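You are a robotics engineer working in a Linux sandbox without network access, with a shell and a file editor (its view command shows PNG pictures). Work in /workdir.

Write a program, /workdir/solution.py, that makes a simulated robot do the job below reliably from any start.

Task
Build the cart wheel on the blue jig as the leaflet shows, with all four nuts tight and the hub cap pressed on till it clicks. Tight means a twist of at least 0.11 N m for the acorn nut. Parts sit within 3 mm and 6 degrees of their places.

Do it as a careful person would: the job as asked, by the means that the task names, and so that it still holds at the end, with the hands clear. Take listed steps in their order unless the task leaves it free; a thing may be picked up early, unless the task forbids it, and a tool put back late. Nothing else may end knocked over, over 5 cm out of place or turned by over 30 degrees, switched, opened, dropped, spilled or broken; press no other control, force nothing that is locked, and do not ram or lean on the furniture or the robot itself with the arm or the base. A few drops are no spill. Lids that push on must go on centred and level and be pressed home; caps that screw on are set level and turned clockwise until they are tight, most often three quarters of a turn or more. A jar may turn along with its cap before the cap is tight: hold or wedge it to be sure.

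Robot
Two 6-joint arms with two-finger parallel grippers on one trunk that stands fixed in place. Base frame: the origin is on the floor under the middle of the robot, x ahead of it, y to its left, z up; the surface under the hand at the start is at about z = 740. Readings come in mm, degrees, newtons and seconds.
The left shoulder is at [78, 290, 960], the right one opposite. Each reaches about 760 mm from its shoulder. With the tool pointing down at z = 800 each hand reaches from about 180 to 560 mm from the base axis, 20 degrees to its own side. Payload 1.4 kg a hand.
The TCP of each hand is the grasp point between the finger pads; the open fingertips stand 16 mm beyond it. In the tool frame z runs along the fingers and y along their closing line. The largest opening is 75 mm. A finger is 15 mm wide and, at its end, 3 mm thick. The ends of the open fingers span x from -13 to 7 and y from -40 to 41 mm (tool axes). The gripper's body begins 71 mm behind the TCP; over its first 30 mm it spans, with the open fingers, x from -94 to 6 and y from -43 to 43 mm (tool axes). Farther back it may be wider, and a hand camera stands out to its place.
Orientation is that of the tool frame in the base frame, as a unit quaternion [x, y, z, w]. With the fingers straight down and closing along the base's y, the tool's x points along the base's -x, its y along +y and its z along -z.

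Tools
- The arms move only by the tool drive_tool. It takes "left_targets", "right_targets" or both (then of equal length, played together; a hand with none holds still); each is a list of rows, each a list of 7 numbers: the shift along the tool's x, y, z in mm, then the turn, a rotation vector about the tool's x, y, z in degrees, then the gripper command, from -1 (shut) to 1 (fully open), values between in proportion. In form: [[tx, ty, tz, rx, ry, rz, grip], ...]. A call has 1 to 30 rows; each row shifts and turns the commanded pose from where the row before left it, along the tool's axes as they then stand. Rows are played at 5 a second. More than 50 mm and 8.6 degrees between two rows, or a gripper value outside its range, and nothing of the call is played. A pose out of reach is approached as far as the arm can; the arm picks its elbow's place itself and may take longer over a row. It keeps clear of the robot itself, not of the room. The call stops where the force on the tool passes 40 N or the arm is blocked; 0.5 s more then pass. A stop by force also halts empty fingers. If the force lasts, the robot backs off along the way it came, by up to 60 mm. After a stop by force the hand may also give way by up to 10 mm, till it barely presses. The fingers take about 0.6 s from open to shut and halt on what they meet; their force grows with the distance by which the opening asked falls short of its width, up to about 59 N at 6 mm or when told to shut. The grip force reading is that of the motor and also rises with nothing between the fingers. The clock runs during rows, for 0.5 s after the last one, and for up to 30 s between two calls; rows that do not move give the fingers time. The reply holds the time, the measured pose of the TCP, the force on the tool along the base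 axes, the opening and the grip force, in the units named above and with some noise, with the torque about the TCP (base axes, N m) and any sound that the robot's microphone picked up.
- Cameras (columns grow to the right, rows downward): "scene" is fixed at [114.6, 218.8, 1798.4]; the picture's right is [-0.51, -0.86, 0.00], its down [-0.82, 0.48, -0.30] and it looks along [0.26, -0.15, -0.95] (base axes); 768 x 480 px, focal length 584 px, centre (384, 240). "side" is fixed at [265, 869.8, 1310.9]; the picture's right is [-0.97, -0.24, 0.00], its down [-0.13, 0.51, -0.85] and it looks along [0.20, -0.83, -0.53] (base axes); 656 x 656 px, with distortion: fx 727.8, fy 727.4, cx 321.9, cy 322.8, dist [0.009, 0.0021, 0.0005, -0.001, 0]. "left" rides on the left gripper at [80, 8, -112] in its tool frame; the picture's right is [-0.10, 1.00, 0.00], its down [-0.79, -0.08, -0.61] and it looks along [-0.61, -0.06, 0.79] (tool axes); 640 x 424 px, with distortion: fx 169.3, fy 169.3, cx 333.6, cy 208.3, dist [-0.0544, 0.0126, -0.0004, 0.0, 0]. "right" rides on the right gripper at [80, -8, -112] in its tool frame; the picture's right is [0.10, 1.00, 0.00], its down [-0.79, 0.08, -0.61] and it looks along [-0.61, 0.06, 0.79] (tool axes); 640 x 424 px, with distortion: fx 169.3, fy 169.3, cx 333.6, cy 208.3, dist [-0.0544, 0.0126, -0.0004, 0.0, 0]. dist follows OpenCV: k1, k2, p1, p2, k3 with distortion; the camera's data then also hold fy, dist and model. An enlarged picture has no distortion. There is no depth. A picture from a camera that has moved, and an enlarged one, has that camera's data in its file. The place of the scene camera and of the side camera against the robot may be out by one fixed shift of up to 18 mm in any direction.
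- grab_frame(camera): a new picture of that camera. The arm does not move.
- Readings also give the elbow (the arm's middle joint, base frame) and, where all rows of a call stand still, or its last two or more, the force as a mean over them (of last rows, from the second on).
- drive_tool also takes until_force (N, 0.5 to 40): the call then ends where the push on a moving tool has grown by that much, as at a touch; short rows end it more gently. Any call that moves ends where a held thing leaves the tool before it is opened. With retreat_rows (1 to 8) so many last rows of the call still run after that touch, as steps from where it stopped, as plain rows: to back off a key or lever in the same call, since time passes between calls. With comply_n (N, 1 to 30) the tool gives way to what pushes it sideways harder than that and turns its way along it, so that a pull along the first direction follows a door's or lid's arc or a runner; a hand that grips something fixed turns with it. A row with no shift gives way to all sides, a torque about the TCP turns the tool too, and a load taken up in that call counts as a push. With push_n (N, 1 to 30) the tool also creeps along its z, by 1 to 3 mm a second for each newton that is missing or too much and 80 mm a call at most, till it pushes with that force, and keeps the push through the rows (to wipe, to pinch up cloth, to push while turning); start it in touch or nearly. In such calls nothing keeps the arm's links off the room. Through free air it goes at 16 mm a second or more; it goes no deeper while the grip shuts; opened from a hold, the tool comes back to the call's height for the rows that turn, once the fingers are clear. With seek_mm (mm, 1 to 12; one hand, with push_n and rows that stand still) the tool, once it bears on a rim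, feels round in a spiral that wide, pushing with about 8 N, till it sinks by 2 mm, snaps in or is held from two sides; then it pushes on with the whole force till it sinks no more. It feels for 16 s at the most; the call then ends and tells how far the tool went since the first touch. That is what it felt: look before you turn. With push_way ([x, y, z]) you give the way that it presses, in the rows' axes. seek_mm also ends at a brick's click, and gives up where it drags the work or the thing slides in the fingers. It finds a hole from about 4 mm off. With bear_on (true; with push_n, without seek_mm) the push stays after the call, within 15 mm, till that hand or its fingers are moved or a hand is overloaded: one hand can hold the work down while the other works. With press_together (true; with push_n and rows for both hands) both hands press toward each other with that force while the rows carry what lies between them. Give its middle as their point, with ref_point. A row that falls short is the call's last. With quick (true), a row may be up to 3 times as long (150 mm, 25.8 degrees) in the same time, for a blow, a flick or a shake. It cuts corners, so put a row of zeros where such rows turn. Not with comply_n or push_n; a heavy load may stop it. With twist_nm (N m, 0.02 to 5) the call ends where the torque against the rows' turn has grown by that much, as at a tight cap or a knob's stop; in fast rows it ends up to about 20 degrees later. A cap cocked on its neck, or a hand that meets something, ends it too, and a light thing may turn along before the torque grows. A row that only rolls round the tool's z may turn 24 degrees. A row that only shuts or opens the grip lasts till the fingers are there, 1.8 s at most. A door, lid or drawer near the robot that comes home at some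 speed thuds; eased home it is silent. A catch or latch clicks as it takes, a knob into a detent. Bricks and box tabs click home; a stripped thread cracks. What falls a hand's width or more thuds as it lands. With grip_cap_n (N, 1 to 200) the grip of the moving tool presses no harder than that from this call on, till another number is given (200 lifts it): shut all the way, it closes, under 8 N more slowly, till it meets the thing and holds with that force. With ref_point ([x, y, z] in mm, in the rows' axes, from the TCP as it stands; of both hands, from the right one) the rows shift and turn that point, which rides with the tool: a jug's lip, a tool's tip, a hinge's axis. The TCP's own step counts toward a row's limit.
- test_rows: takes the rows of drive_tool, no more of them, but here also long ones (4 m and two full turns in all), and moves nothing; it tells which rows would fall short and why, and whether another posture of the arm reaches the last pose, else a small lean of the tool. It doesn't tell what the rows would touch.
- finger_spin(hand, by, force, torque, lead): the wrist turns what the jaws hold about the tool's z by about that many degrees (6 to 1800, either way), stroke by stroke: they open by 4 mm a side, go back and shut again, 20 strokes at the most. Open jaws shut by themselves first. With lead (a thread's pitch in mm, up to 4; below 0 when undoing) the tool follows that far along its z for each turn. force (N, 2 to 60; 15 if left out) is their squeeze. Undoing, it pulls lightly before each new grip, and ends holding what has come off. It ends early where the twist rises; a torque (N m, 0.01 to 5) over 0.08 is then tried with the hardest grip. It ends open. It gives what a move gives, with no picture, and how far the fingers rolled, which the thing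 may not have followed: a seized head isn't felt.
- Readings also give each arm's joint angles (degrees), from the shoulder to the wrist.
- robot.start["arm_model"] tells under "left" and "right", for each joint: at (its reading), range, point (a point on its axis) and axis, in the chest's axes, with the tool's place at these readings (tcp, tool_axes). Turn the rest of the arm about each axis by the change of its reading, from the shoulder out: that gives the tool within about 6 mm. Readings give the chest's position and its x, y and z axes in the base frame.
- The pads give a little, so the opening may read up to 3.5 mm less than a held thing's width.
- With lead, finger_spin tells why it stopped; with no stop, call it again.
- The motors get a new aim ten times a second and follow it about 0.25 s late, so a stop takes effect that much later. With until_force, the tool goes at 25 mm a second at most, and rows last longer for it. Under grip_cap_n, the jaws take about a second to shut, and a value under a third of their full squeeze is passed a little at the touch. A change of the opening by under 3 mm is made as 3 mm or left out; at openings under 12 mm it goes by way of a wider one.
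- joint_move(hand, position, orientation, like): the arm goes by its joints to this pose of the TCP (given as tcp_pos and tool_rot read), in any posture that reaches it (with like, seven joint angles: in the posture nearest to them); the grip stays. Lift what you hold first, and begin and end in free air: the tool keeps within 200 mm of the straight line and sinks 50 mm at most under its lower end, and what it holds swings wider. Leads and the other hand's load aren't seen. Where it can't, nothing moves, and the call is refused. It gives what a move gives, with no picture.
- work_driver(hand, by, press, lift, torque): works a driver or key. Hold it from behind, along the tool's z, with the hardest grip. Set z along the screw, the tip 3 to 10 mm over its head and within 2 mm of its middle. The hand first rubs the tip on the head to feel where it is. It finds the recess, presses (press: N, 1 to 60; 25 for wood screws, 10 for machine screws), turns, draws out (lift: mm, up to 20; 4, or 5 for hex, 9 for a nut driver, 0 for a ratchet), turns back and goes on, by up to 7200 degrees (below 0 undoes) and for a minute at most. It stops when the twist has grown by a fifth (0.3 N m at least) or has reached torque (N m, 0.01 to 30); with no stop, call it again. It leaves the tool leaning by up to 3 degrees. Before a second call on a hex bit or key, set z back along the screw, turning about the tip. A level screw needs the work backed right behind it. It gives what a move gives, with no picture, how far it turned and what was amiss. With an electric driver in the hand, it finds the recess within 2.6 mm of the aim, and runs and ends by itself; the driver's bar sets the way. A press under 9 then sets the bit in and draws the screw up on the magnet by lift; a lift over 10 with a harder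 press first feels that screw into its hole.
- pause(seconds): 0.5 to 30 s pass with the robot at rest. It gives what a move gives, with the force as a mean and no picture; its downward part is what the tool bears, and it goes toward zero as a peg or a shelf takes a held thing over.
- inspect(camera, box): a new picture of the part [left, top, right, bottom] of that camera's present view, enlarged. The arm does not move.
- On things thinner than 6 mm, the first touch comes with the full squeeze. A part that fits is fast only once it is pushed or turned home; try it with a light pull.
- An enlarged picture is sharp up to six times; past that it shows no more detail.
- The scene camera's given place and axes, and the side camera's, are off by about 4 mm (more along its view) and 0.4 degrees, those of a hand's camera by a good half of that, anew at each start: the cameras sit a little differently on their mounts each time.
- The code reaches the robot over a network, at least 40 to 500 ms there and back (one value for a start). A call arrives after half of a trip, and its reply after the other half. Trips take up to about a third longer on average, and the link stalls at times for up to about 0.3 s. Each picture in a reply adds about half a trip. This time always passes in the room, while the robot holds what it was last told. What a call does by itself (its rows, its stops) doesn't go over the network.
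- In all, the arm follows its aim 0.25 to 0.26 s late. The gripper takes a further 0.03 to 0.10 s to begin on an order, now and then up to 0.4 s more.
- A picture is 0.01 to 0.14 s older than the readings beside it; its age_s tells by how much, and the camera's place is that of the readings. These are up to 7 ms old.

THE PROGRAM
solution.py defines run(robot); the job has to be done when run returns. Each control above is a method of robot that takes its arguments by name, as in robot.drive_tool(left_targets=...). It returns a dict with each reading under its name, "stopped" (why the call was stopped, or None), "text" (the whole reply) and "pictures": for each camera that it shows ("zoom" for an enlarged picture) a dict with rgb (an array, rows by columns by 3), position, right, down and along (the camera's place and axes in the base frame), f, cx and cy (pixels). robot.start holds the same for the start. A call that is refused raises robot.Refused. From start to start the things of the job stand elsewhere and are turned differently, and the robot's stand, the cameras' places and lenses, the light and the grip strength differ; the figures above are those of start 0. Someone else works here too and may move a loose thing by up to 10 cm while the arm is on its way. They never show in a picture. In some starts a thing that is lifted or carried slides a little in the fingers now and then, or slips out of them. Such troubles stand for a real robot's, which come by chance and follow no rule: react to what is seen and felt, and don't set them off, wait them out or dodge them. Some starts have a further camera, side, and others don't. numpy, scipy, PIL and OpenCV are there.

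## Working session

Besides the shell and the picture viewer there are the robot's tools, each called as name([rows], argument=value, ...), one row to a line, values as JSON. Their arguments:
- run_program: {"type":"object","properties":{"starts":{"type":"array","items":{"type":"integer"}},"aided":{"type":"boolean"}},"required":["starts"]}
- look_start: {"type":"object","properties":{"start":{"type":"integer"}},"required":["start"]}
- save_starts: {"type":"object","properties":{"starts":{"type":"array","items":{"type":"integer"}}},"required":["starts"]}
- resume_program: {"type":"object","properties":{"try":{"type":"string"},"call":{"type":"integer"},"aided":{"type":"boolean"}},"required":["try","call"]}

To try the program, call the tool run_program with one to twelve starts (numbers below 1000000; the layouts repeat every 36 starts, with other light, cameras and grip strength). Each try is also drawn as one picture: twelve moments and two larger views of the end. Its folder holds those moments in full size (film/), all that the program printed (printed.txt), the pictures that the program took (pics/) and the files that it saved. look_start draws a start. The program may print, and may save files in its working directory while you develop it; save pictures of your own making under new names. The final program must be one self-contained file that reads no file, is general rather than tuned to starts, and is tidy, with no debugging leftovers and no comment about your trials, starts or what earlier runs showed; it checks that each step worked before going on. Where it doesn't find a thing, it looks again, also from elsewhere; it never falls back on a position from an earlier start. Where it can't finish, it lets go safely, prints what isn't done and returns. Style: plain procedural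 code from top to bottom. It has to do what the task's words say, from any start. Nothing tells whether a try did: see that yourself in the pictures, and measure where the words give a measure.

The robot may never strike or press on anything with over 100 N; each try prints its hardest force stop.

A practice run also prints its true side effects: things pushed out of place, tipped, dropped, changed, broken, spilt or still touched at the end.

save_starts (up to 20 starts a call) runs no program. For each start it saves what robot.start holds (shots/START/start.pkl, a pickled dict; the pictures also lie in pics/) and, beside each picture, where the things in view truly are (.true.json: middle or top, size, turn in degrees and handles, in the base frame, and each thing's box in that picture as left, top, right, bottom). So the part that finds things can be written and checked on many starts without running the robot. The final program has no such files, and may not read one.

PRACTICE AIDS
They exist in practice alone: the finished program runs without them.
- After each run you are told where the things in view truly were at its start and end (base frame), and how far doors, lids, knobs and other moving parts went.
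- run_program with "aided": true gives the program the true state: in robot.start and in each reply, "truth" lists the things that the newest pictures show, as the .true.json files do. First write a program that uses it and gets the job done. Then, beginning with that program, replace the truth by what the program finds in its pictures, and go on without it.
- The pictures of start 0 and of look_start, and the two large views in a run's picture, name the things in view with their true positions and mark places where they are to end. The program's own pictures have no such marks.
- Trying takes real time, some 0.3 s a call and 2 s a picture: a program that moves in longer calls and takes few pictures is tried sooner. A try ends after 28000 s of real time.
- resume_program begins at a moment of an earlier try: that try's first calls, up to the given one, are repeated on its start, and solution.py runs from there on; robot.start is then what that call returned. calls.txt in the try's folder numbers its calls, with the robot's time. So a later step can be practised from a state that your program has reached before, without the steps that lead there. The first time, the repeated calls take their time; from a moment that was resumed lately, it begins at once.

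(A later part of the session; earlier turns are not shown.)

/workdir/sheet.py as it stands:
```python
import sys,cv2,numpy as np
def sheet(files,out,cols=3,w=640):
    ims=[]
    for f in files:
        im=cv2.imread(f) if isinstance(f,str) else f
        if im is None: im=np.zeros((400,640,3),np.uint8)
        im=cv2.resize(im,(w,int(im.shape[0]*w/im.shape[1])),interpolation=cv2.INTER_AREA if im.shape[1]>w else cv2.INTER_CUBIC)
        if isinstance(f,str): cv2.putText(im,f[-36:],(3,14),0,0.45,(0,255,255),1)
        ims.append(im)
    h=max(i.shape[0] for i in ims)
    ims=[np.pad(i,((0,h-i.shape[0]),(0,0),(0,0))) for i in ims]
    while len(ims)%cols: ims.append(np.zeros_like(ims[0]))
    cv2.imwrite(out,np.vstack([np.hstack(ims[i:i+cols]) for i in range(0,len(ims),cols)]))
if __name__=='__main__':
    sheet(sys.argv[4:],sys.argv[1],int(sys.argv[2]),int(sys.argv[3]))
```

View /workdir/v/a.png

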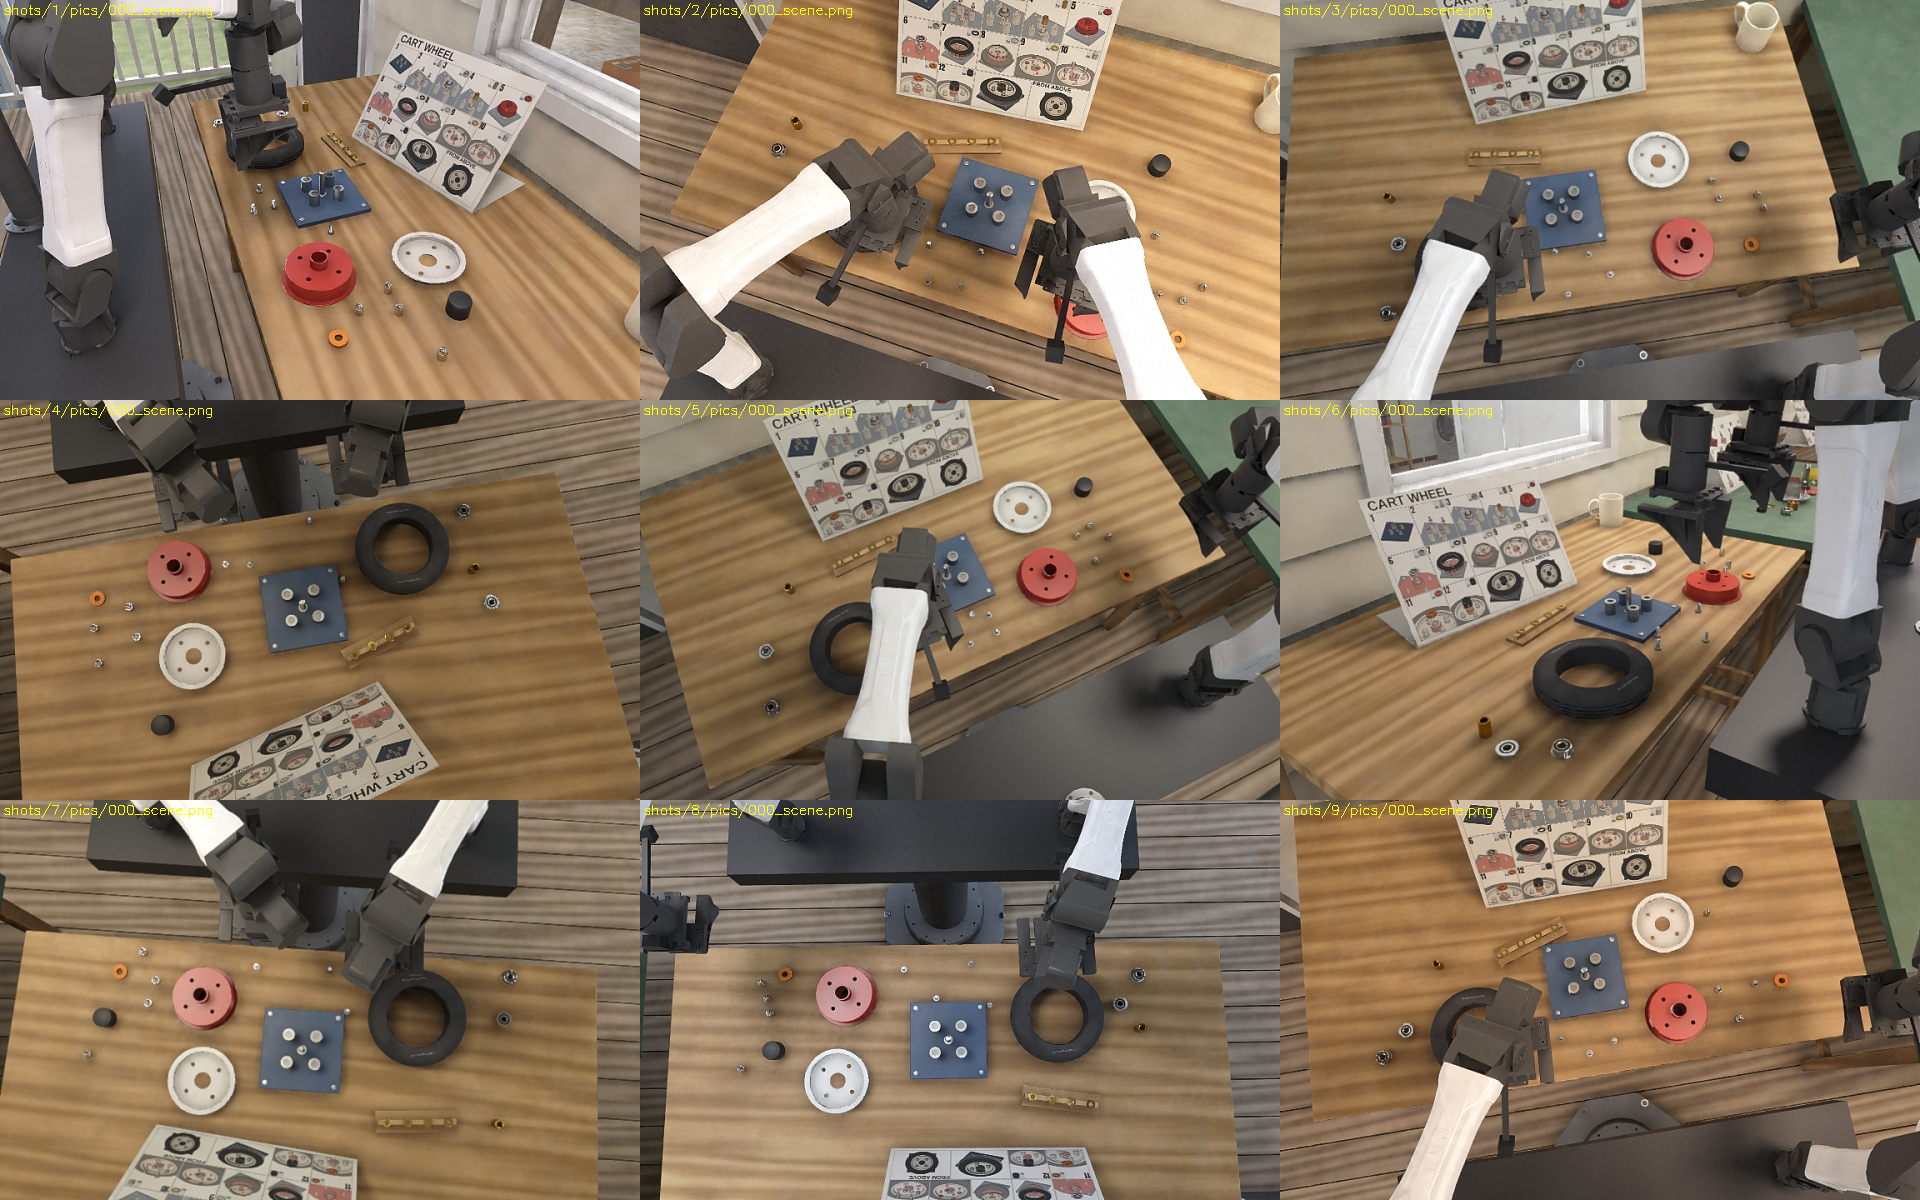

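View /workdir/v/b.png

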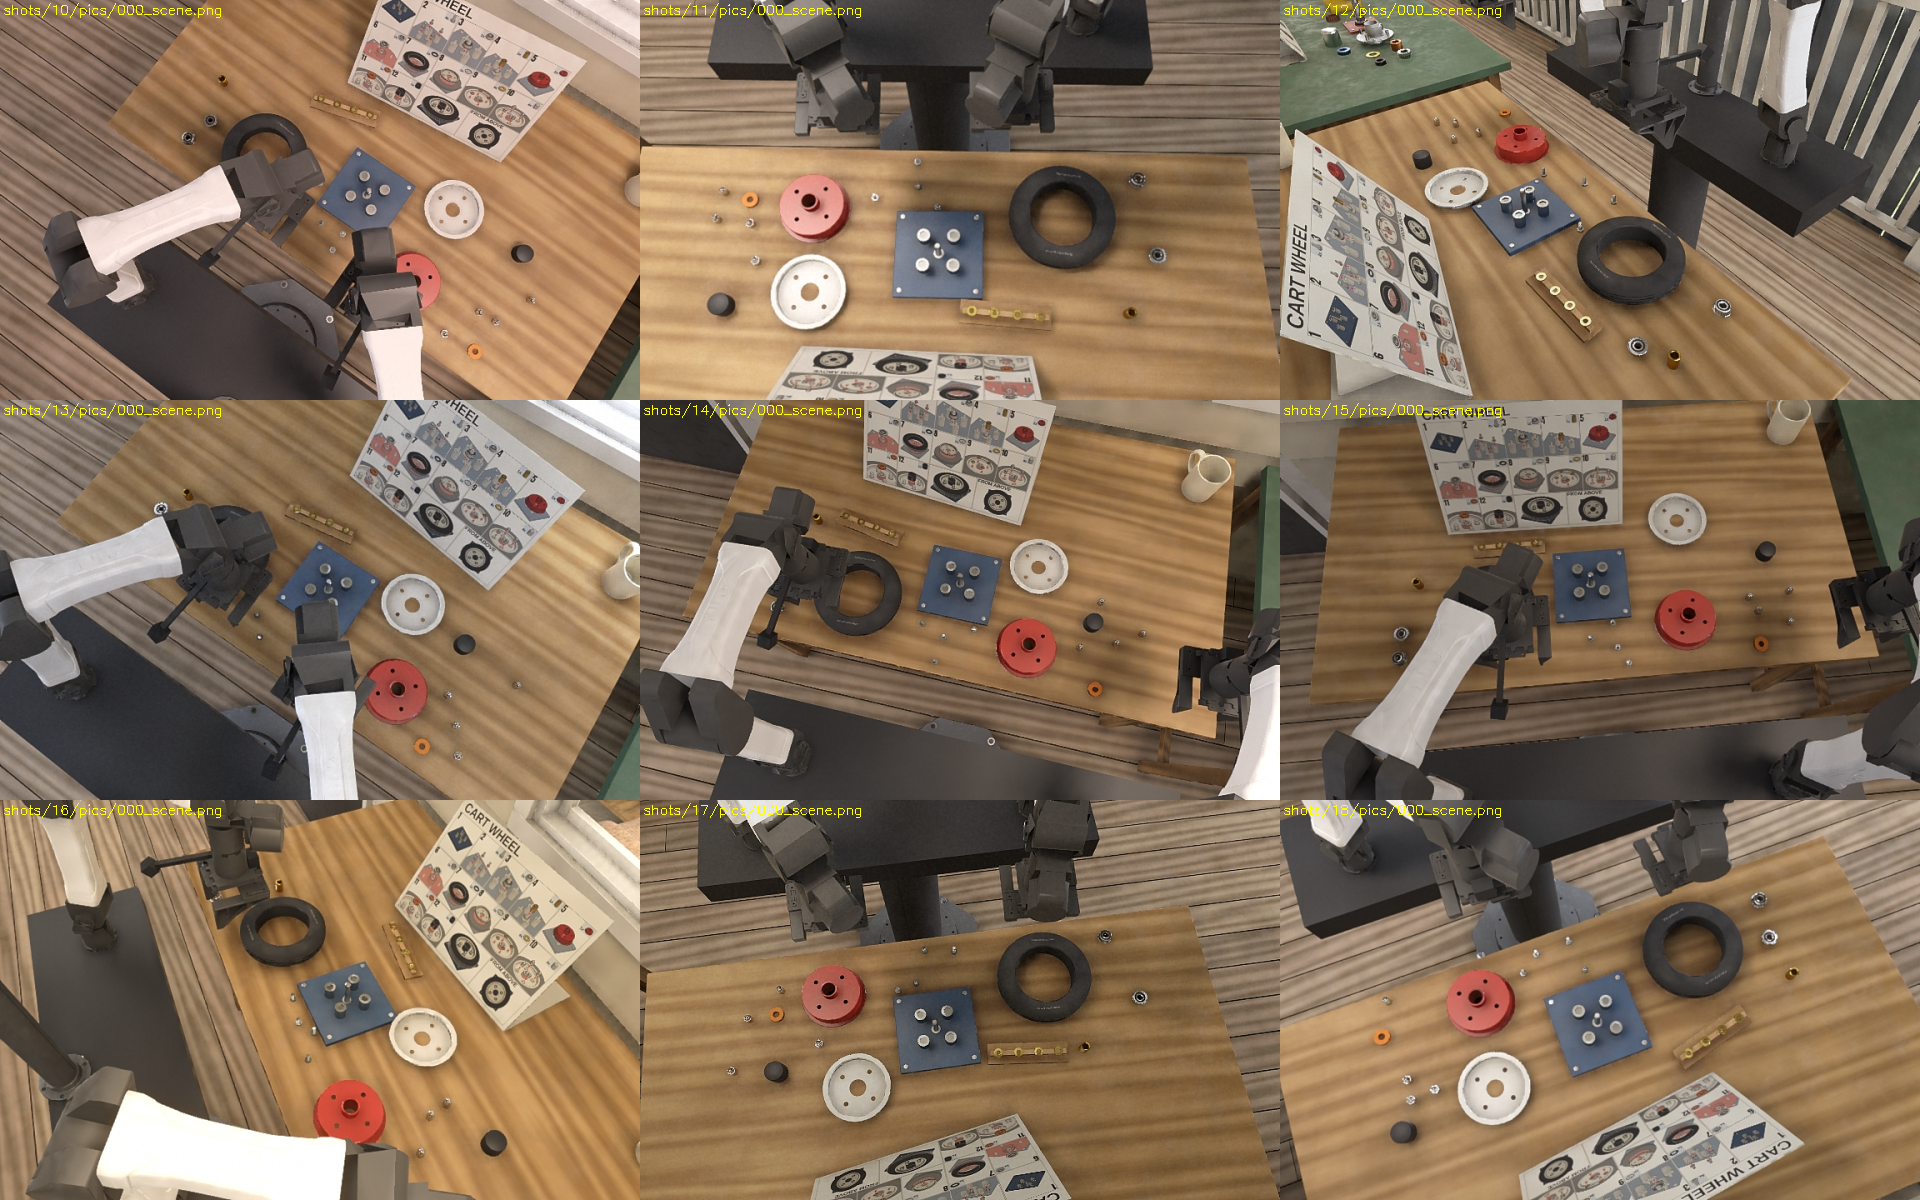

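```bash
cd /workdir; cat > solution.py <<'E'
import cv2, numpy as np, json
def run(robot):
    print(robot.start.keys())
    print(robot.start.get('truth'))
    for i,b in enumerate([[420,30,660,260],[440,40,560,150],[540,60,660,170],[420,100,540,210],[510,130,630,250],[320,190,460,280],[330,280,440,380],[460,260,570,350],[380,320,580,440],[375,145,445,205],[290,210,350,270]]):
        r=robot.inspect(camera='scene',box=b)
        print({k:(v if k!='rgb' else v.shape) for k,v in r['pictures']['zoom'].items()})
    print(r['text'])
    print(r.keys())
    print(r.get('truth'))
    print(dir(robot))
E
```

```text
(no output)
```

run_program(starts=[1], aided=true)

```text
start 1: the program ran to its end; ended at 2 s after 11 calls; force stops 0; side effects: none; picture: runs/003_start1/film.png
truly, at the start (base frame, mm): red rim half middle [421.0, -203.0, 766.0], turned -92.0 degrees; white rim half middle [633.0, -236.0, 748.0], turned -94.0 degrees; ribbed cart tire middle [442.0, 274.0, 761.0], turned -95.0 degrees; flanged bearing middle [349.0, 461.0, 746.0], turned -104.0 degrees; flanged bearing middle [537.0, 448.0, 746.0], turned -11.0 degrees; brass spacer middle [615.0, 463.0, 754.0], turned -91.0 degrees; orange dust seal middle [404.0, -345.0, 744.0], turned -88.0 degrees; rim bolt middle [397.0, 26.0, 751.0], turned -107.0 degrees; yellow zinc washer middle [624.0, 265.0, 758.0], turned -83.0 degrees; rim bolt middle [351.0, 27.0, 751.0], turned -72.0 degrees; yellow zinc washer middle [628.0, 223.0, 758.0], turned -83.0 degrees; rim bolt middle [381.0, 97.0, 751.0], turned -79.0 degrees; yellow zinc washer middle [633.0, 181.0, 758.0], turned -83.0 degrees; rim bolt middle [486.0, -96.0, 751.0], turned -93.0 degrees; yellow zinc washer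 middle [638.0, 140.0, 758.0], turned -83.0 degrees; acorn nut middle [457.0, -306.0, 751.0], turned -21.0 degrees
truly, at the end (base frame, mm): red rim half middle [421.0, -203.0, 766.0], turned -92.0 degrees; white rim half middle [633.0, -236.0, 748.0], turned -94.0 degrees; ribbed cart tire middle [442.0, 274.0, 761.0], turned -95.0 degrees; flanged bearing middle [349.0, 461.0, 746.0], turned -104.0 degrees; flanged bearing middle [537.0, 448.0, 746.0], turned -11.0 degrees; brass spacer middle [615.0, 463.0, 754.0], turned -91.0 degrees; orange dust seal middle [404.0, -345.0, 744.0], turned -88.0 degrees; rim bolt middle [397.0, 26.0, 751.0], turned -107.0 degrees; yellow zinc washer middle [624.0, 265.0, 758.0], turned -83.0 degrees; rim bolt middle [351.0, 27.0, 751.0], turned -72.0 degrees; yellow zinc washer middle [628.0, 223.0, 758.0], turned -83.0 degrees; rim bolt middle [381.0, 97.0, 751.0], turned -79.0 degrees; yellow zinc washer middle [633.0, 181.0, 758.0], turned -83.0 degrees; rim bolt middle [486.0, -96.0, 751.0], turned -93.0 degrees; yellow zinc washer middle [638.0, 140.0, 758.0], turned -83.0 degrees; acorn nut middle [457.0, -306.0, 751.0], turned -21.0 degrees
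55.0]}, {'name': 'ribbed cart tire', 'centre': [442.0, 274.0, 761.0], 'size': [206.0, 206.0, 42.0], 'yaw': -95.0, 'tilt': 0, 'foot_top_z': [740.0, 782.0]}, {'name': 'flanged bearing', 'centre': [349.0, 461.0, 746.0], 'size': [33.0, 33.0, 12.0], 'yaw': -104.0, 'tilt': 0, 'foot_top_z': [740.0, 752.0]}, {'name': 'flanged bearing', 'centre': [537.0, 448.0, 746.0], 'size': [33.0, 33.0, 12.0], 'yaw': -11.0, 'tilt': 180, 'foot_top_z': [740.0, 752.0]}, {'name': 'brass spacer', 'centre': [615.0, 463.0, 754.0], 'size': [19.0, 19.0, 29.0], 'yaw': -91.0, 'tilt': 0, 'foot_top_z': [740.0, 769.0]}, {'name': 'orange dust seal', 'centre': [404.0, -345.0, 744.0], 'size': [32.0, 32.0, 8.0], 'yaw': -88.0, 'tilt': 0, 'foot_top_z': [740.0, 748.0]}, {'name': 'rim bolt', 'centre': [397.0, 26.0, 751.0], 'size': [13.0, 15.0, 22.0], 'yaw': -107.0, 'tilt': 0, 'foot_top_z': [740.0, 762.0]}, {'name': 'yellow zinc washer', 'centre': [624.0, 265.0, 758.0], 'size': [19.0, 19.0, 3.0], 'yaw': -83.0, 'tilt': 0, 'foot_top_z': [757.0, 760.0]}, {'name': 'rim bolt', 'centre': [351.0, 27.0, 751.0], 'size': [13.0, 15.0, 22.0], 'yaw': -72.0, 'tilt': 0, 'foot_top_z': [740.0, 762.0]}, {'name': 'yellow zinc washer', 'centre': [628.0, 223.0, 758.0], 'size': [19.0, 19.0, 3.0], 'yaw': -83.0, 'tilt': 0, 'foot_top_z': [757.0, 760.0]}, {'name': 'rim bolt', 'centre': [381.0, 97.0, 751.0], 'size': [13.0, 15.0, 22.0], 'yaw': -79.0, 'tilt': 0, 'foot_top_z': [740.0, 762.0]}, {'name': 'yellow zinc washer', 'centre': [633.0, 181.0, 758.0], 'size': [19.0, 19.0, 3.0], 'yaw': -83.0, 'tilt': 0, 'foot_top_z': [757.0, 760.0]}, {'name': 'rim bolt', 'centre': [486.0, -96.0, 751.0], 'size': [13.0, 15.0, 22.0], 'yaw': -93.0, 'tilt': 0, 'foot_top_z': [740.0, 762.0]}, {'name': 'yellow zinc washer', 'centre': [638.0, 140.0, 758.0], 'size': [19.0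, 19.0, 3.0], 'yaw': -83.0, 'tilt': 0, 'foot_top_z': [757.0, 760.0]}, {'name': 'acorn nut', 'centre': [457.0, -306.0, 751.0], 'size': [14.0, 16.0, 23.0], 'yaw': -21.0, 'tilt': 0, 'foot_top_z': [740.0, 763.0]}]
['Refused', '__class__', '__copy__', '__deepcopy__', '__delattr__', '__dict__', '__dir__', '__doc__', '__eq__', '__firstlineno__', '__format__', '__ge__', '__getattr__', '__getattribute__', '__getstate__', '__gt__', '__hash__', '__init__', '__init_subclass__', '__le__', '__lt__', '__module__', '__ne__', '__new__', '__reduce__', '__reduce_ex__', '__repr__', '__setattr__', '__sizeof__', '__static_attributes__', '__str__', '__subclasshook__', '__weakref__', '_answer', '_n', 'start']
```

```bash
cd /workdir; ls runs/003_start1 runs/003_start1/pics runs/003_start1/film; cut -c1-400 runs/003_start1/printed.txt | head -60; cat runs/003_start1/calls.txt
```

```text
runs/003_start1:
calls.txt
film
film.png
pics
printed.txt
solution.py

runs/003_start1/film:
00_0s.png
01_0s.png
02_0s.png
03_0s.png
04_0s.png
05_0s.png
06_2s.png
07_2s.png
08_2s.png
09_2s.png
10_2s.png
11_2s.png

runs/003_start1/pics:
000_left.json
000_left.png
000_right.json
000_right.png
000_scene.json
000_scene.png
000_side.json
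000_side.png
001_zoom.json
001_zoom.png
002_zoom.json
002_zoom.png
003_zoom.json
003_zoom.png
004_zoom.json
004_zoom.png
005_zoom.json
005_zoom.png
006_zoom.json
006_zoom.png
007_zoom.json
007_zoom.png
008_zoom.json
008_zoom.png
009_zoom.json
009_zoom.png
010_zoom.json
010_zoom.png
011_zoom.json
011_zoom.png
dict_keys(['stopped', 'text', 'time', 'left_tcp_pos', 'left_tool_rot', 'left_wrist_force', 'left_moment', 'left_grip_width', 'left_grasp_force', 'left_joint angles', 'left_elbow', 'right_tcp_pos', 'right_tool_rot', 'right_wrist_force', 'right_moment', 'right_grip_width', 'right_grasp_force', 'right_joint angles', 'right_elbow', 'chest position', 'chest axes', 'truth', 'pictures', 'arm_model'])
[{'name': 'red rim half', 'centre': [421.0, -203.0, 766.0], 'size': [140.0, 140.0, 53.0], 'yaw': -92.0, 'tilt': 0, 'foot_top_z': [740.0, 793.0]}, {'name': 'white rim half', 'centre': [633.0, -236.0, 748.0], 'size': [140.0, 140.0, 16.0], 'yaw': -94.0, 'tilt': 0, 'foot_top_z': [740.0, 755.0]}, {'name': 'ribbed cart tire', 'centre': [442.0, 274.0, 761.0], 'size': [206.0, 206.0, 42.0], 'yaw': -95.0, '
{'position': array([ 216.2, -766.8, 1394.9]), 'right': array([ 0.9427, -0.3336,  0.    ]), 'down': array([-0.2022, -0.5714, -0.7954]), 'along': array([ 0.2653,  0.7498, -0.6061]), 'f': 1146.9, 'cx': 58.4, 'cy': 438.3, 'age_s': 0.074, 'rgb': (480, 768, 3)}
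{'position': array([ 216.2, -766.8, 1394.9]), 'right': array([ 0.9427, -0.3336,  0.    ]), 'down': array([-0.2022, -0.5714, -0.7954]), 'along': array([ 0.2653,  0.7498, -0.6061]), 'f': 2398.1, 'cx': -122.2, 'cy': 872.7, 'age_s': 0.084, 'rgb': (480, 768, 3)}
{'position': array([ 216.2, -766.8, 1394.9]), 'right': array([ 0.9427, -0.3336,  0.    ]), 'down': array([-0.2022, -0.5714, -0.7954]), 'along': array([ 0.2653,  0.7498, -0.6061]), 'f': 2398.1, 'cx': -558.5, 'cy': 785.5, 'age_s': 0.065, 'rgb': (480, 768, 3)}
{'position': array([ 216.2, -766.8, 1394.9]), 'right': array([ 0.9427, -0.3336,  0.    ]), 'down': array([-0.2022, -0.5714, -0.7954]), 'along': array([ 0.2653,  0.7498, -0.6061]), 'f': 2398.1, 'cx': -34.9, 'cy': 610.9, 'age_s': 0.056, 'rgb': (480, 768, 3)}
{'position': array([ 216.2, -766.8, 1394.9]), 'right': array([ 0.9427, -0.3336,  0.    ]), 'down': array([-0.2022, -0.5714, -0.7954]), 'along': array([ 0.2653,  0.7498, -0.6061]), 'f': 2198.3, 'cx': -360.0, 'cy': 440.0, 'age_s': 0.103, 'rgb': (480, 768, 3)}
{'position': array([ 216.2, -766.8, 1394.9]), 'right': array([ 0.9427, -0.3336,  0.    ]), 'down': array([-0.2022, -0.5714, -0.7954]), 'along': array([ 0.2653,  0.7498, -0.6061]), 'f': 2931.0, 'cx': 352.0, 'cy': 266.7, 'age_s': 0.093, 'rgb': (480, 768, 3)}
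{'position': array([ 216.2, -766.8, 1394.9]), 'right': array([ 0.9427, -0.3336,  0.    ]), 'down': array([-0.2022, -0.5714, -0.7954]), 'along': array([ 0.2653,  0.7498, -0.6061]), 'f': 2637.9, 'cx': 379.2, 'cy': -192.0, 'age_s': 0.094, 'rgb': (480, 768, 3)}
{'position': array([ 216.2, -766.8, 1394.9]), 'right': array([ 0.9427, -0.3336,  0.    ]), 'down': array([-0.2022, -0.5714, -0.7954]), 'along': array([ 0.2653,  0.7498, -0.6061]), 'f': 2931.0, 'cx': -314.7, 'cy': -106.7, 'age_s': 0.085, 'rgb': (480, 768, 3)}
{'position': array([ 216.2, -766.8, 1394.9]), 'right': array([ 0.9427, -0.3336,  0.    ]), 'down': array([-0.2022, -0.5714, -0.7954]), 'along': array([ 0.2653,  0.7498, -0.6061]), 'f': 2110.3, 'cx': 15.4, 'cy': -297.6, 'age_s': 0.085, 'rgb': (480, 768, 3)}
{'position': array([ 216.2, -766.8, 1394.9]), 'right': array([ 0.9427, -0.3336,  0.    ]), 'down': array([-0.2022, -0.5714, -0.7954]), 'along': array([ 0.2653,  0.7498, -0.6061]), 'f': 4396.5, 'cx': 176.0, 'cy': 760.0, 'age_s': 0.086, 'rgb': (480, 768, 3)}
{'position': array([ 216.2, -766.8, 1394.9]), 'right': array([ 0.9427, -0.3336,  0.    ]), 'down': array([-0.2022, -0.5714, -0.7954]), 'along': array([ 0.2653,  0.7498, -0.6061]), 'f': 4396.5, 'cx': 896.0, 'cy': 240.0, 'age_s': 0.077, 'rgb': (480, 768, 3)}
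8.00 times; it has an f, cx and cy of its own
dict_keys(['stopped', 'text', '8.00 times; it has an f, cx and cy of its own', 'truth', 'pictures'])
[{'name': 'red rim half', 'centre': [421.0, -203.0, 766.0], 'size': [140.0, 140.0, 53.0], 'yaw': -92.0, 'tilt': 0, 'foot_top_z': [740.0, 793.0]}, {'name': 'white rim half', 'centre': [633.0, -236.0, 748.0], 'size': [140.0, 140.0, 16.0], 'yaw': -94.0, 'tilt': 0, 'foot_top_z': [740.0, 755.0]}, {'name': 'ribbed cart tire', 'centre': [442.0, 274.0, 761.0], 'size': [206.0, 206.0, 42.0], 'yaw': -95.0, '
['Refused', '__class__', '__copy__', '__deepcopy__', '__delattr__', '__dict__', '__dir__', '__doc__', '__eq__', '__firstlineno__', '__format__', '__ge__', '__getattr__', '__getattribute__', '__getstate__', '__gt__', '__hash__', '__init__', '__init_subclass__', '__le__', '__lt__', '__module__', '__ne__', '__new__', '__reduce__', '__reduce_ex__', '__repr__', '__setattr__', '__sizeof__', '__static_at
1 0.1 s inspect
2 0.3 s inspect
3 0.5 s inspect
4 0.7 s inspect
5 0.9 s inspect
6 1.1 s inspect
7 1.3 s inspect
8 1.4 s inspect
9 1.6 s inspect
10 1.9 s inspect
11 2.0 s inspect
```

View /workdir/runs/003_start1/film.png

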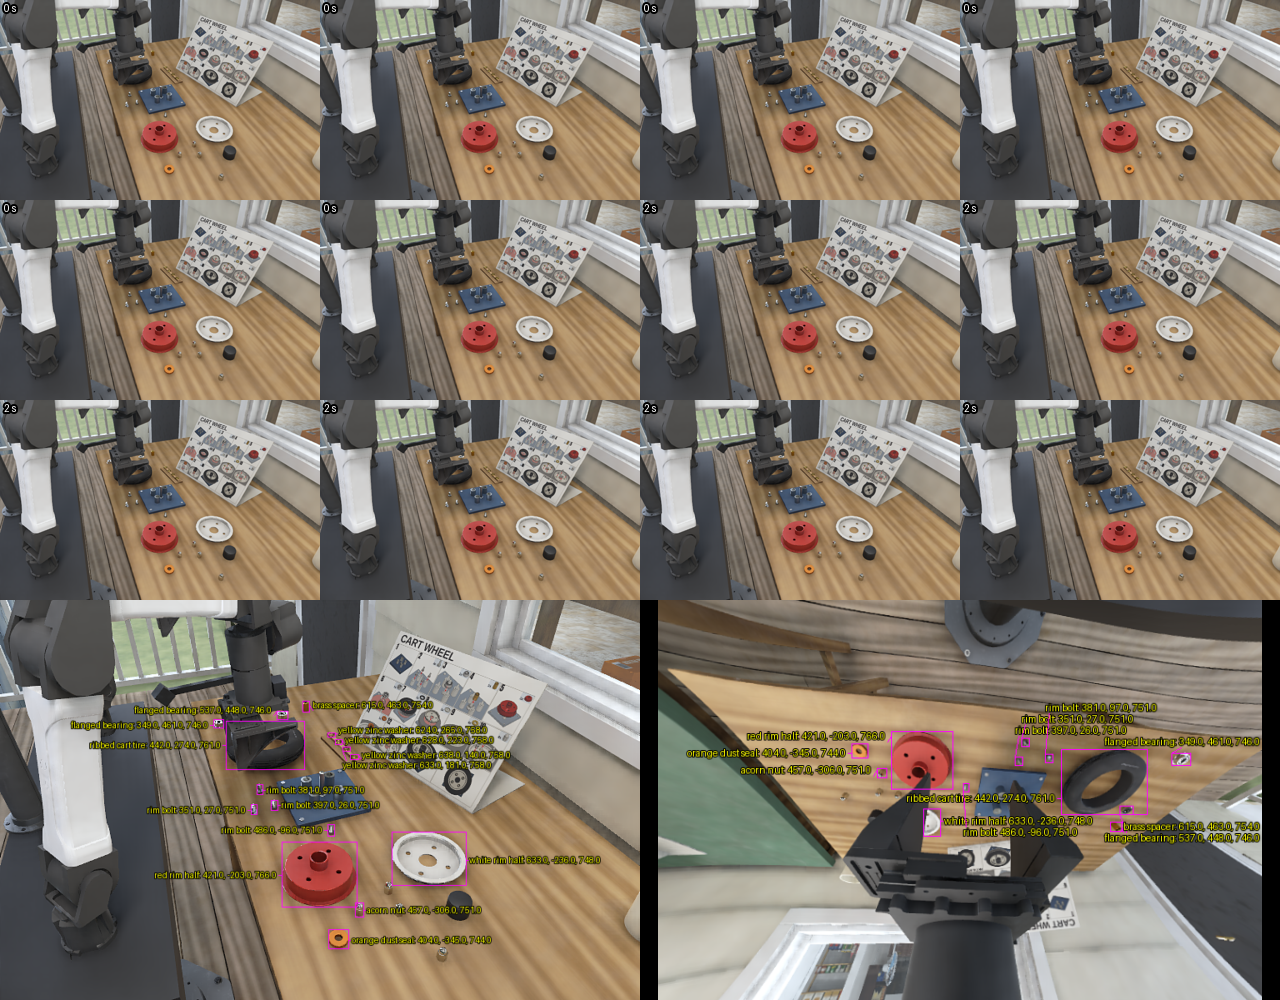

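```bash
cd /workdir; python3 sheet.py v/a.png 2 768 runs/003_start1/pics/00{2,3,4,5}_zoom.png; python3 sheet.py v/b.png 2 768 runs/003_start1/pics/0{06,07,08,09,10,11}_zoom.png
```

```text
(no output)
```

View /workdir/v/a.png

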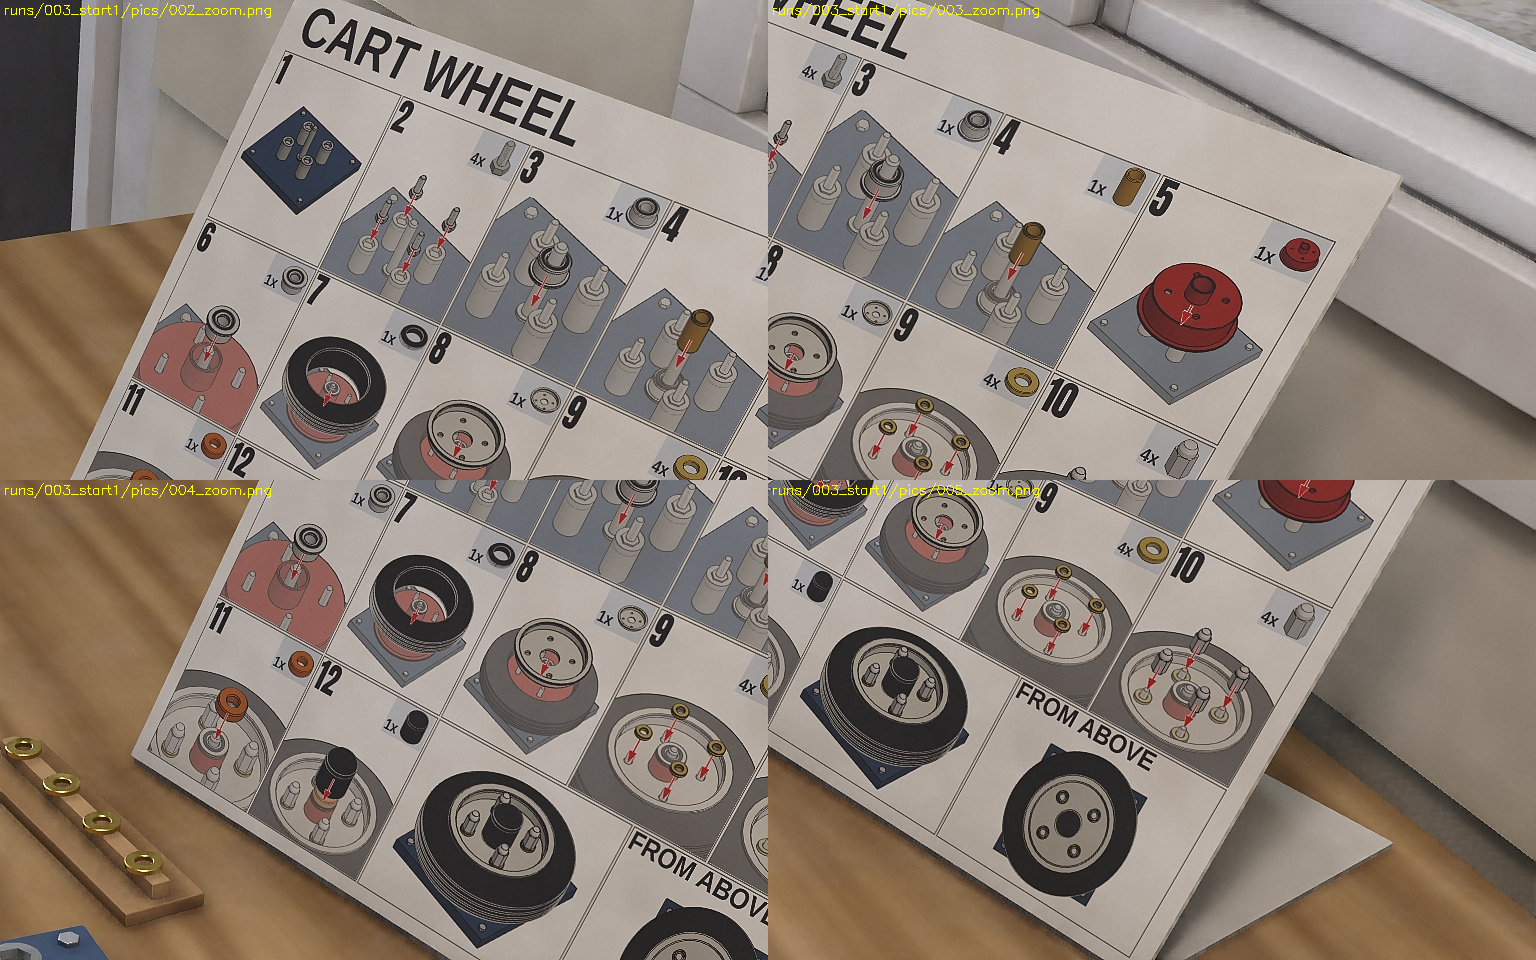

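View /workdir/v/b.png

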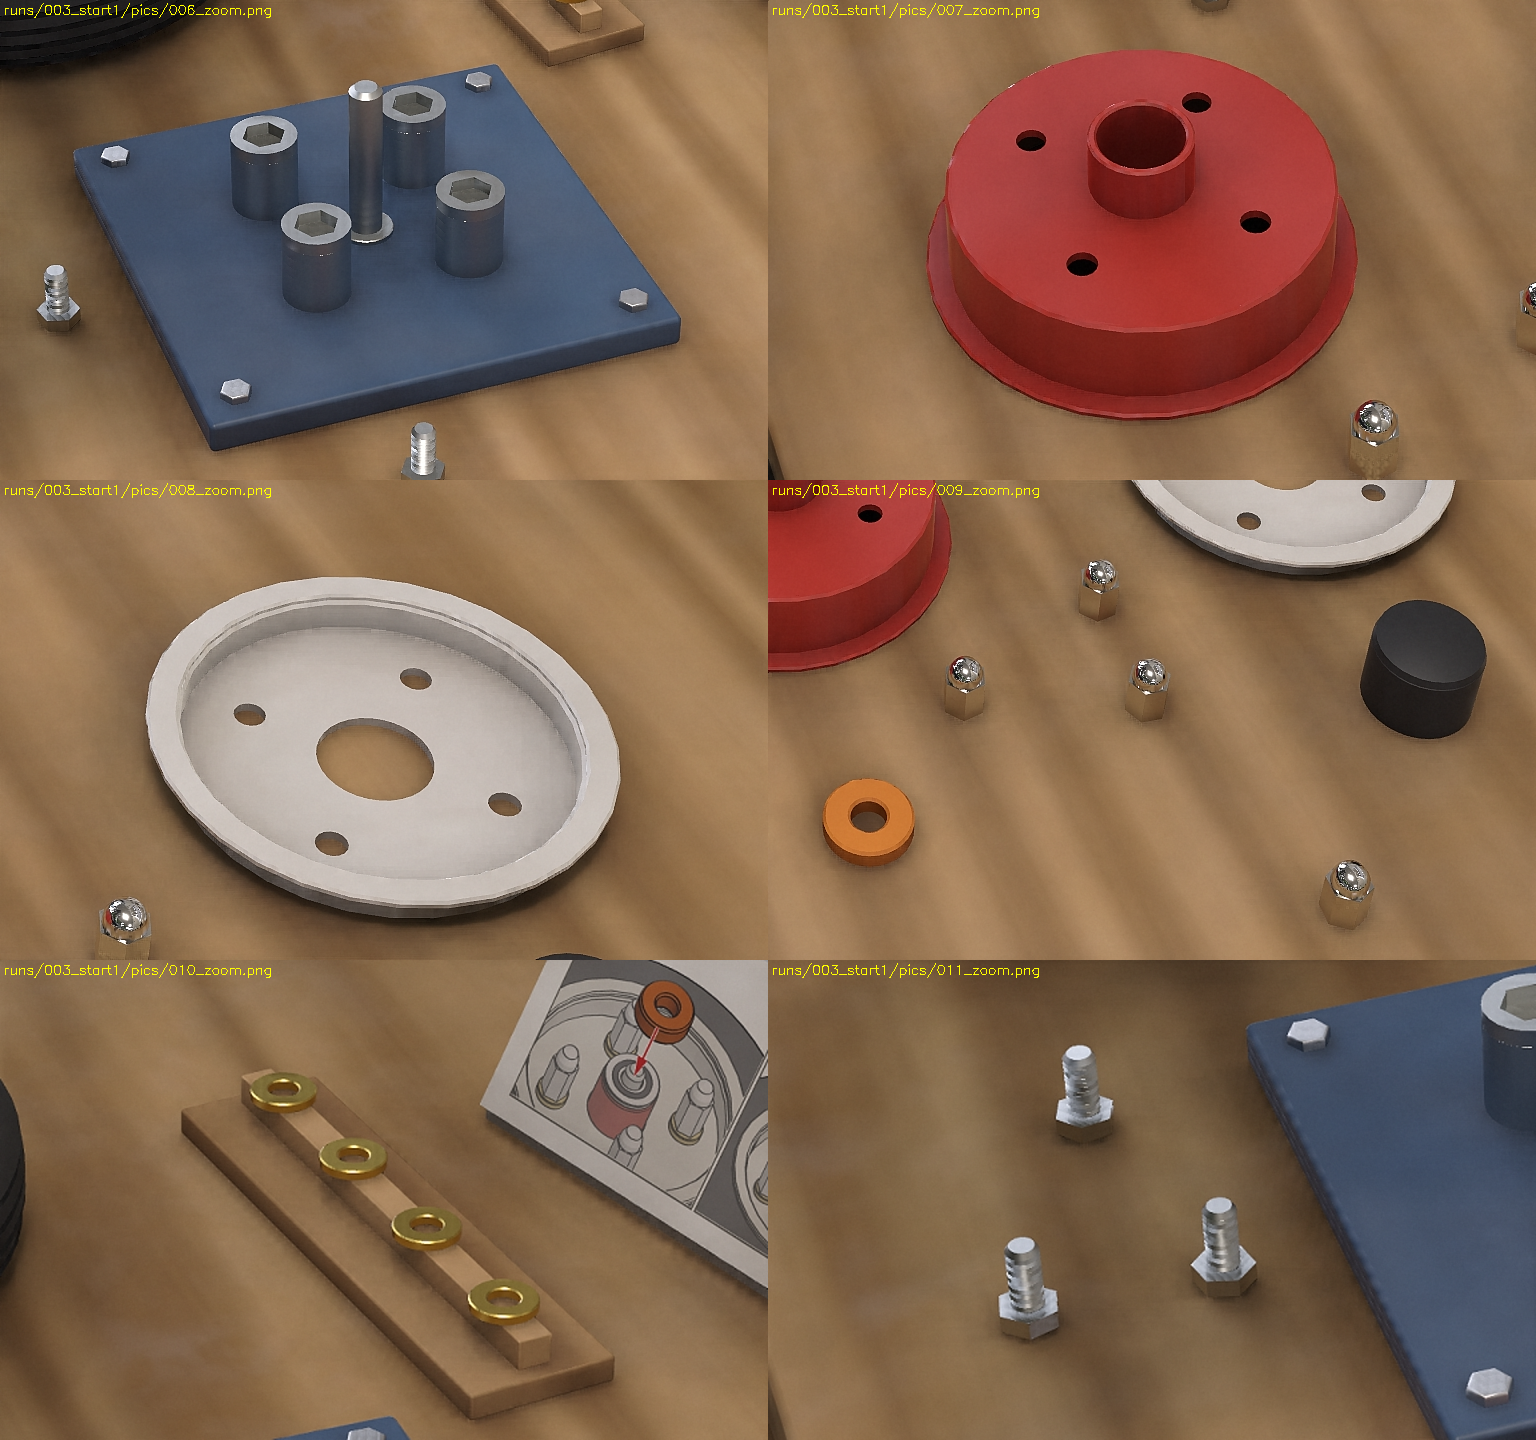

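```bash
cd /workdir; cat > solution.py <<'E'
import cv2, numpy as np, json, pickle
from scipy.spatial.transform import Rotation as Rot
np.set_printoptions(precision=2,suppress=True,linewidth=200)
LOG=[]
def run(robot):
    s=robot.start
    h='left'
    P=np.array(s[h+'_tcp_pos']); R=Rot.from_quat(s[h+'_tool_rot']).as_matrix()
    st={'P':P,'R':R}
    def show(tag,r):
        p=np.array(r[h+'_tcp_pos']); Rm=Rot.from_quat(r[h+'_tool_rot']).as_matrix()
        print(tag,r['time'],'cmd',st['P'],'meas-cmd',p-st['P'],'rot',Rot.from_matrix(Rm@st['R'].T).as_rotvec(degrees=True),'F',r[h+'_wrist_force'],'q',r[h+'_joint angles'],r['stopped'],list(r['pictures']))
        LOG.append((tag,st['P'].copy(),st['R'].copy(),{k:v for k,v in r.items() if k!='pictures'}))
    def go(P,R,tag,g=1,step=30,hold=0):
        d=P-st['P']; w=Rot.from_matrix(st['R'].T@R).as_rotvec(degrees=True)
        n=int(max(1,np.ceil(np.linalg.norm(d)/step),np.ceil(np.linalg.norm(w)/8)))
        rows=[];Rc=st['R']
        for i in range(n):
            rows.append([*map(float,Rc.T@d/n),*map(float,w/n),g]); Rc=Rc@Rot.from_rotvec(w/n,degrees=True).as_matrix()
        rows+=[[0,0,0,0,0,0,g]]*hold
        r=robot.drive_tool(**{h+'_targets':rows})
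        st['P']=P.copy();st['R']=R.copy()
        show(tag,r); return r
    D=np.diag([-1.,1,-1])
    r=go(P,R,'zero'); print(r['text']); print(r.keys())
    go(P,R,'zero'); go(P,R,'zero')
    r=go(np.array([500,50,900.]),D,'over')
    go(st['P'],D,'zero'); go(st['P'],D,'zero',hold=5)
    for ax in range(3):
        for sg in (1,-1):
            for i in range(8):
                go(st['P']+np.eye(3)[ax]*sg*1.0,D,f'ax{ax} {sg}')
    r=robot.pause(seconds=2); show('pause',r); print(r['text'])
    r=robot.grab_frame(camera='left'); print(r['text'], r.keys())
    r=robot.inspect(camera='left',box=[240,140,420,260]); print(r['text'], r['pictures']['zoom']['rgb'].shape)
    r=robot.test_rows(left_targets=[[-300,0,0,0,0,0,1]]); print(r)
    pickle.dump(LOG,open('log.pkl','wb'))
E
```

```text
(no output)
```

run_program(starts=[1])

```text
start 1: the program ran to its end; ended at 53 s after 58 calls; force stops 0; side effects: none; picture: runs/004_start1/film.png
truly, at the start (base frame, mm): red rim half middle [421.0, -203.0, 766.0], turned -92.0 degrees; white rim half middle [633.0, -236.0, 748.0], turned -94.0 degrees; ribbed cart tire middle [442.0, 274.0, 761.0], turned -95.0 degrees; flanged bearing middle [349.0, 461.0, 746.0], turned -104.0 degrees; flanged bearing middle [537.0, 448.0, 746.0], turned -11.0 degrees; brass spacer middle [615.0, 463.0, 754.0], turned -91.0 degrees; orange dust seal middle [404.0, -345.0, 744.0], turned -88.0 degrees; rim bolt middle [397.0, 26.0, 751.0], turned -107.0 degrees; yellow zinc washer middle [624.0, 265.0, 758.0], turned -83.0 degrees; rim bolt middle [351.0, 27.0, 751.0], turned -72.0 degrees; yellow zinc washer middle [628.0, 223.0, 758.0], turned -83.0 degrees; rim bolt middle [381.0, 97.0, 751.0], turned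 -79.0 degrees; yellow zinc washer middle [633.0, 181.0, 758.0], turned -83.0 degrees; rim bolt middle [486.0, -96.0, 751.0], turned -93.0 degrees; yellow zinc washer middle [638.0, 140.0, 758.0], turned -83.0 degrees; acorn nut middle [457.0, -306.0, 751.0], turned -21.0 degrees
truly, at the end (base frame, mm): red rim half middle [421.0, -203.0, 766.0], turned -92.0 degrees; white rim half middle [633.0, -236.0, 748.0], turned -94.0 degrees; ribbed cart tire middle [442.0, 274.0, 761.0], turned -95.0 degrees; flanged bearing middle [349.0, 461.0, 746.0], turned -104.0 degrees; flanged bearing middle [537.0, 448.0, 746.0], turned -11.0 degrees; brass spacer middle [615.0, 463.0, 754.0], turned -91.0 degrees; orange dust seal middle [404.0, -345.0, 744.0], turned -88.0 degrees; rim bolt middle [397.0, 26.0, 751.0], turned -107.0 degrees; yellow zinc washer middle [624.0, 265.0, 758.0], turned -83.0 degrees; rim bolt middle [351.0, 27.0, 751.0], turned -72.0 degrees; yellow zinc washer middle [628.0, 223.0, 758.0], turned -83.0 degrees; rim bolt middle [381.0, 97.0, 751.0], turned -79.0 degrees; yellow zinc washer middle [633.0, 181.0, 758.0], turned -83.0 degrees; rim bolt middle [486.0, -96.0, 751.0], turned -93.0 degrees; yellow zinc washer middle [638.0, 140.0, 758.0], turned -83.0 degrees; acorn nut middle [457.0, -306.0, 751.0], turned -21.0 degrees
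meas-cmd [-37.   57.3  13.5] rot [-0.34 -0.57 -0.23] F [-1.5, 0.4, 0.0] q [23.3, 54.9, 0.0, 37.7, 86.6, 89.8, 23.0] None []
ax2 -1 45.9 cmd [500.  50. 905.] meas-cmd [-36.7  57.6  14.5] rot [-0.46 -0.57 -0.23] F [0.4, -1.2, -0.6] q [23.2, 54.9, 0.0, 37.7, 86.6, 89.8, 23.0] None []
ax2 -1 46.7 cmd [500.  50. 904.] meas-cmd [-36.7  57.2  15.4] rot [-0.46 -0.69 -0.23] F [3.9, -0.7, 0.7] q [23.3, 54.9, 0.0, 37.7, 86.5, 89.8, 23.0] None []
ax2 -1 47.6 cmd [500.  50. 903.] meas-cmd [-37.   57.3  16.1] rot [-0.34 -0.57 -0.23] F [4.7, -1.1, 2.3] q [23.3, 54.9, 0.0, 37.8, 86.5, 89.8, 23.1] None []
ax2 -1 48.4 cmd [500.  50. 902.] meas-cmd [-38.3  57.6  14.5] rot [-0.34 -0.23 -0.23] F [5.1, -1.9, 0.7] q [23.3, 54.9, 0.0, 38.4, 86.3, 89.8, 23.1] None []
ax2 -1 49.3 cmd [500.  50. 901.] meas-cmd [-38.   57.5  15.3] rot [-0.34 -0.34 -0.23] F [4.8, -1.8, 1.7] q [23.3, 54.9, 0.0, 38.5, 86.2, 89.8, 23.1] None []
ax2 -1 50.1 cmd [500.  50. 900.] meas-cmd [-37.8  57.7  15.3] rot [-0.34 -0.23 -0.23] F [5.4, -1.7, 1.5] q [23.3, 54.9, 0.0, 38.8, 86.0, 89.8, 23.1] None []
pause 52.7 cmd [500.  50. 900.] meas-cmd [-37.9  57.6  15.2] rot [-0.34 -0.23 -0.23] F [4.8, -1.5, 1.7] q [23.3, 54.9, 0.0, 38.8, 85.9, 89.8, 23.1] None []
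time: 52.7
left_tcp_pos: [462.1, 107.6, 915.2]
left_tool_rot: [0.002, 1.0, -0.003, 0.002]
left_wrist_force: [4.8, -1.5, 1.7]
left_mean force: [4.77, -1.73, 1.58]
left_moment: [-0.02, 0.03, 0.0]
left_grip_width: 75.0
left_grasp_force: 0.0
left_joint angles: [23.3, 54.9, 0.0, 38.8, 85.9, 89.8, 23.1]
left_elbow: [277.0, 207.0, 1112.1]
right_tcp_pos: [312.3, -112.8, 984.5]
right_tool_rot: [-0.006, 1.0, 0.004, -0.004]
right_wrist_force: [0.2, 0.1, 0.5]
right_mean force: [0.03, -0.04, -0.19]
right_moment: [-0.03, -0.01, 0.03]
right_grip_width: 75.0
right_grasp_force: 0.0
right_joint angles: [32.0, 17.4, 0.0, 83.5, 79.1, 89.4, 31.4]
right_elbow: [143.9, -247.0, 1211.9]
chest position: [0.0, 0.0, 960.1]
chest axes: [[1.0, 0.0, 0.0], [0.0, 1.0, 0.0], [0.0, 0.0, 1.0]]
taken dict_keys(['stopped', 'text', 'taken', 'pictures'])
3.44 times; it has an f, cx and cy of its own (422, 640, 3)
{'stopped': None, 'text': 'left hand would fall short: row 1 (row 1: joint 4 at its end (1 is at the shoulder); short by 292.0 mm and 0.0 degrees; no clear posture reaches the last pose from here)', 'left hand would fall short': 'row 1 (row 1: joint 4 at its end (1 is at the shoulder); short by 292.0 mm and 0.0 degrees; no clear posture reaches the last pose from here)', 'pictures': {}}
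```

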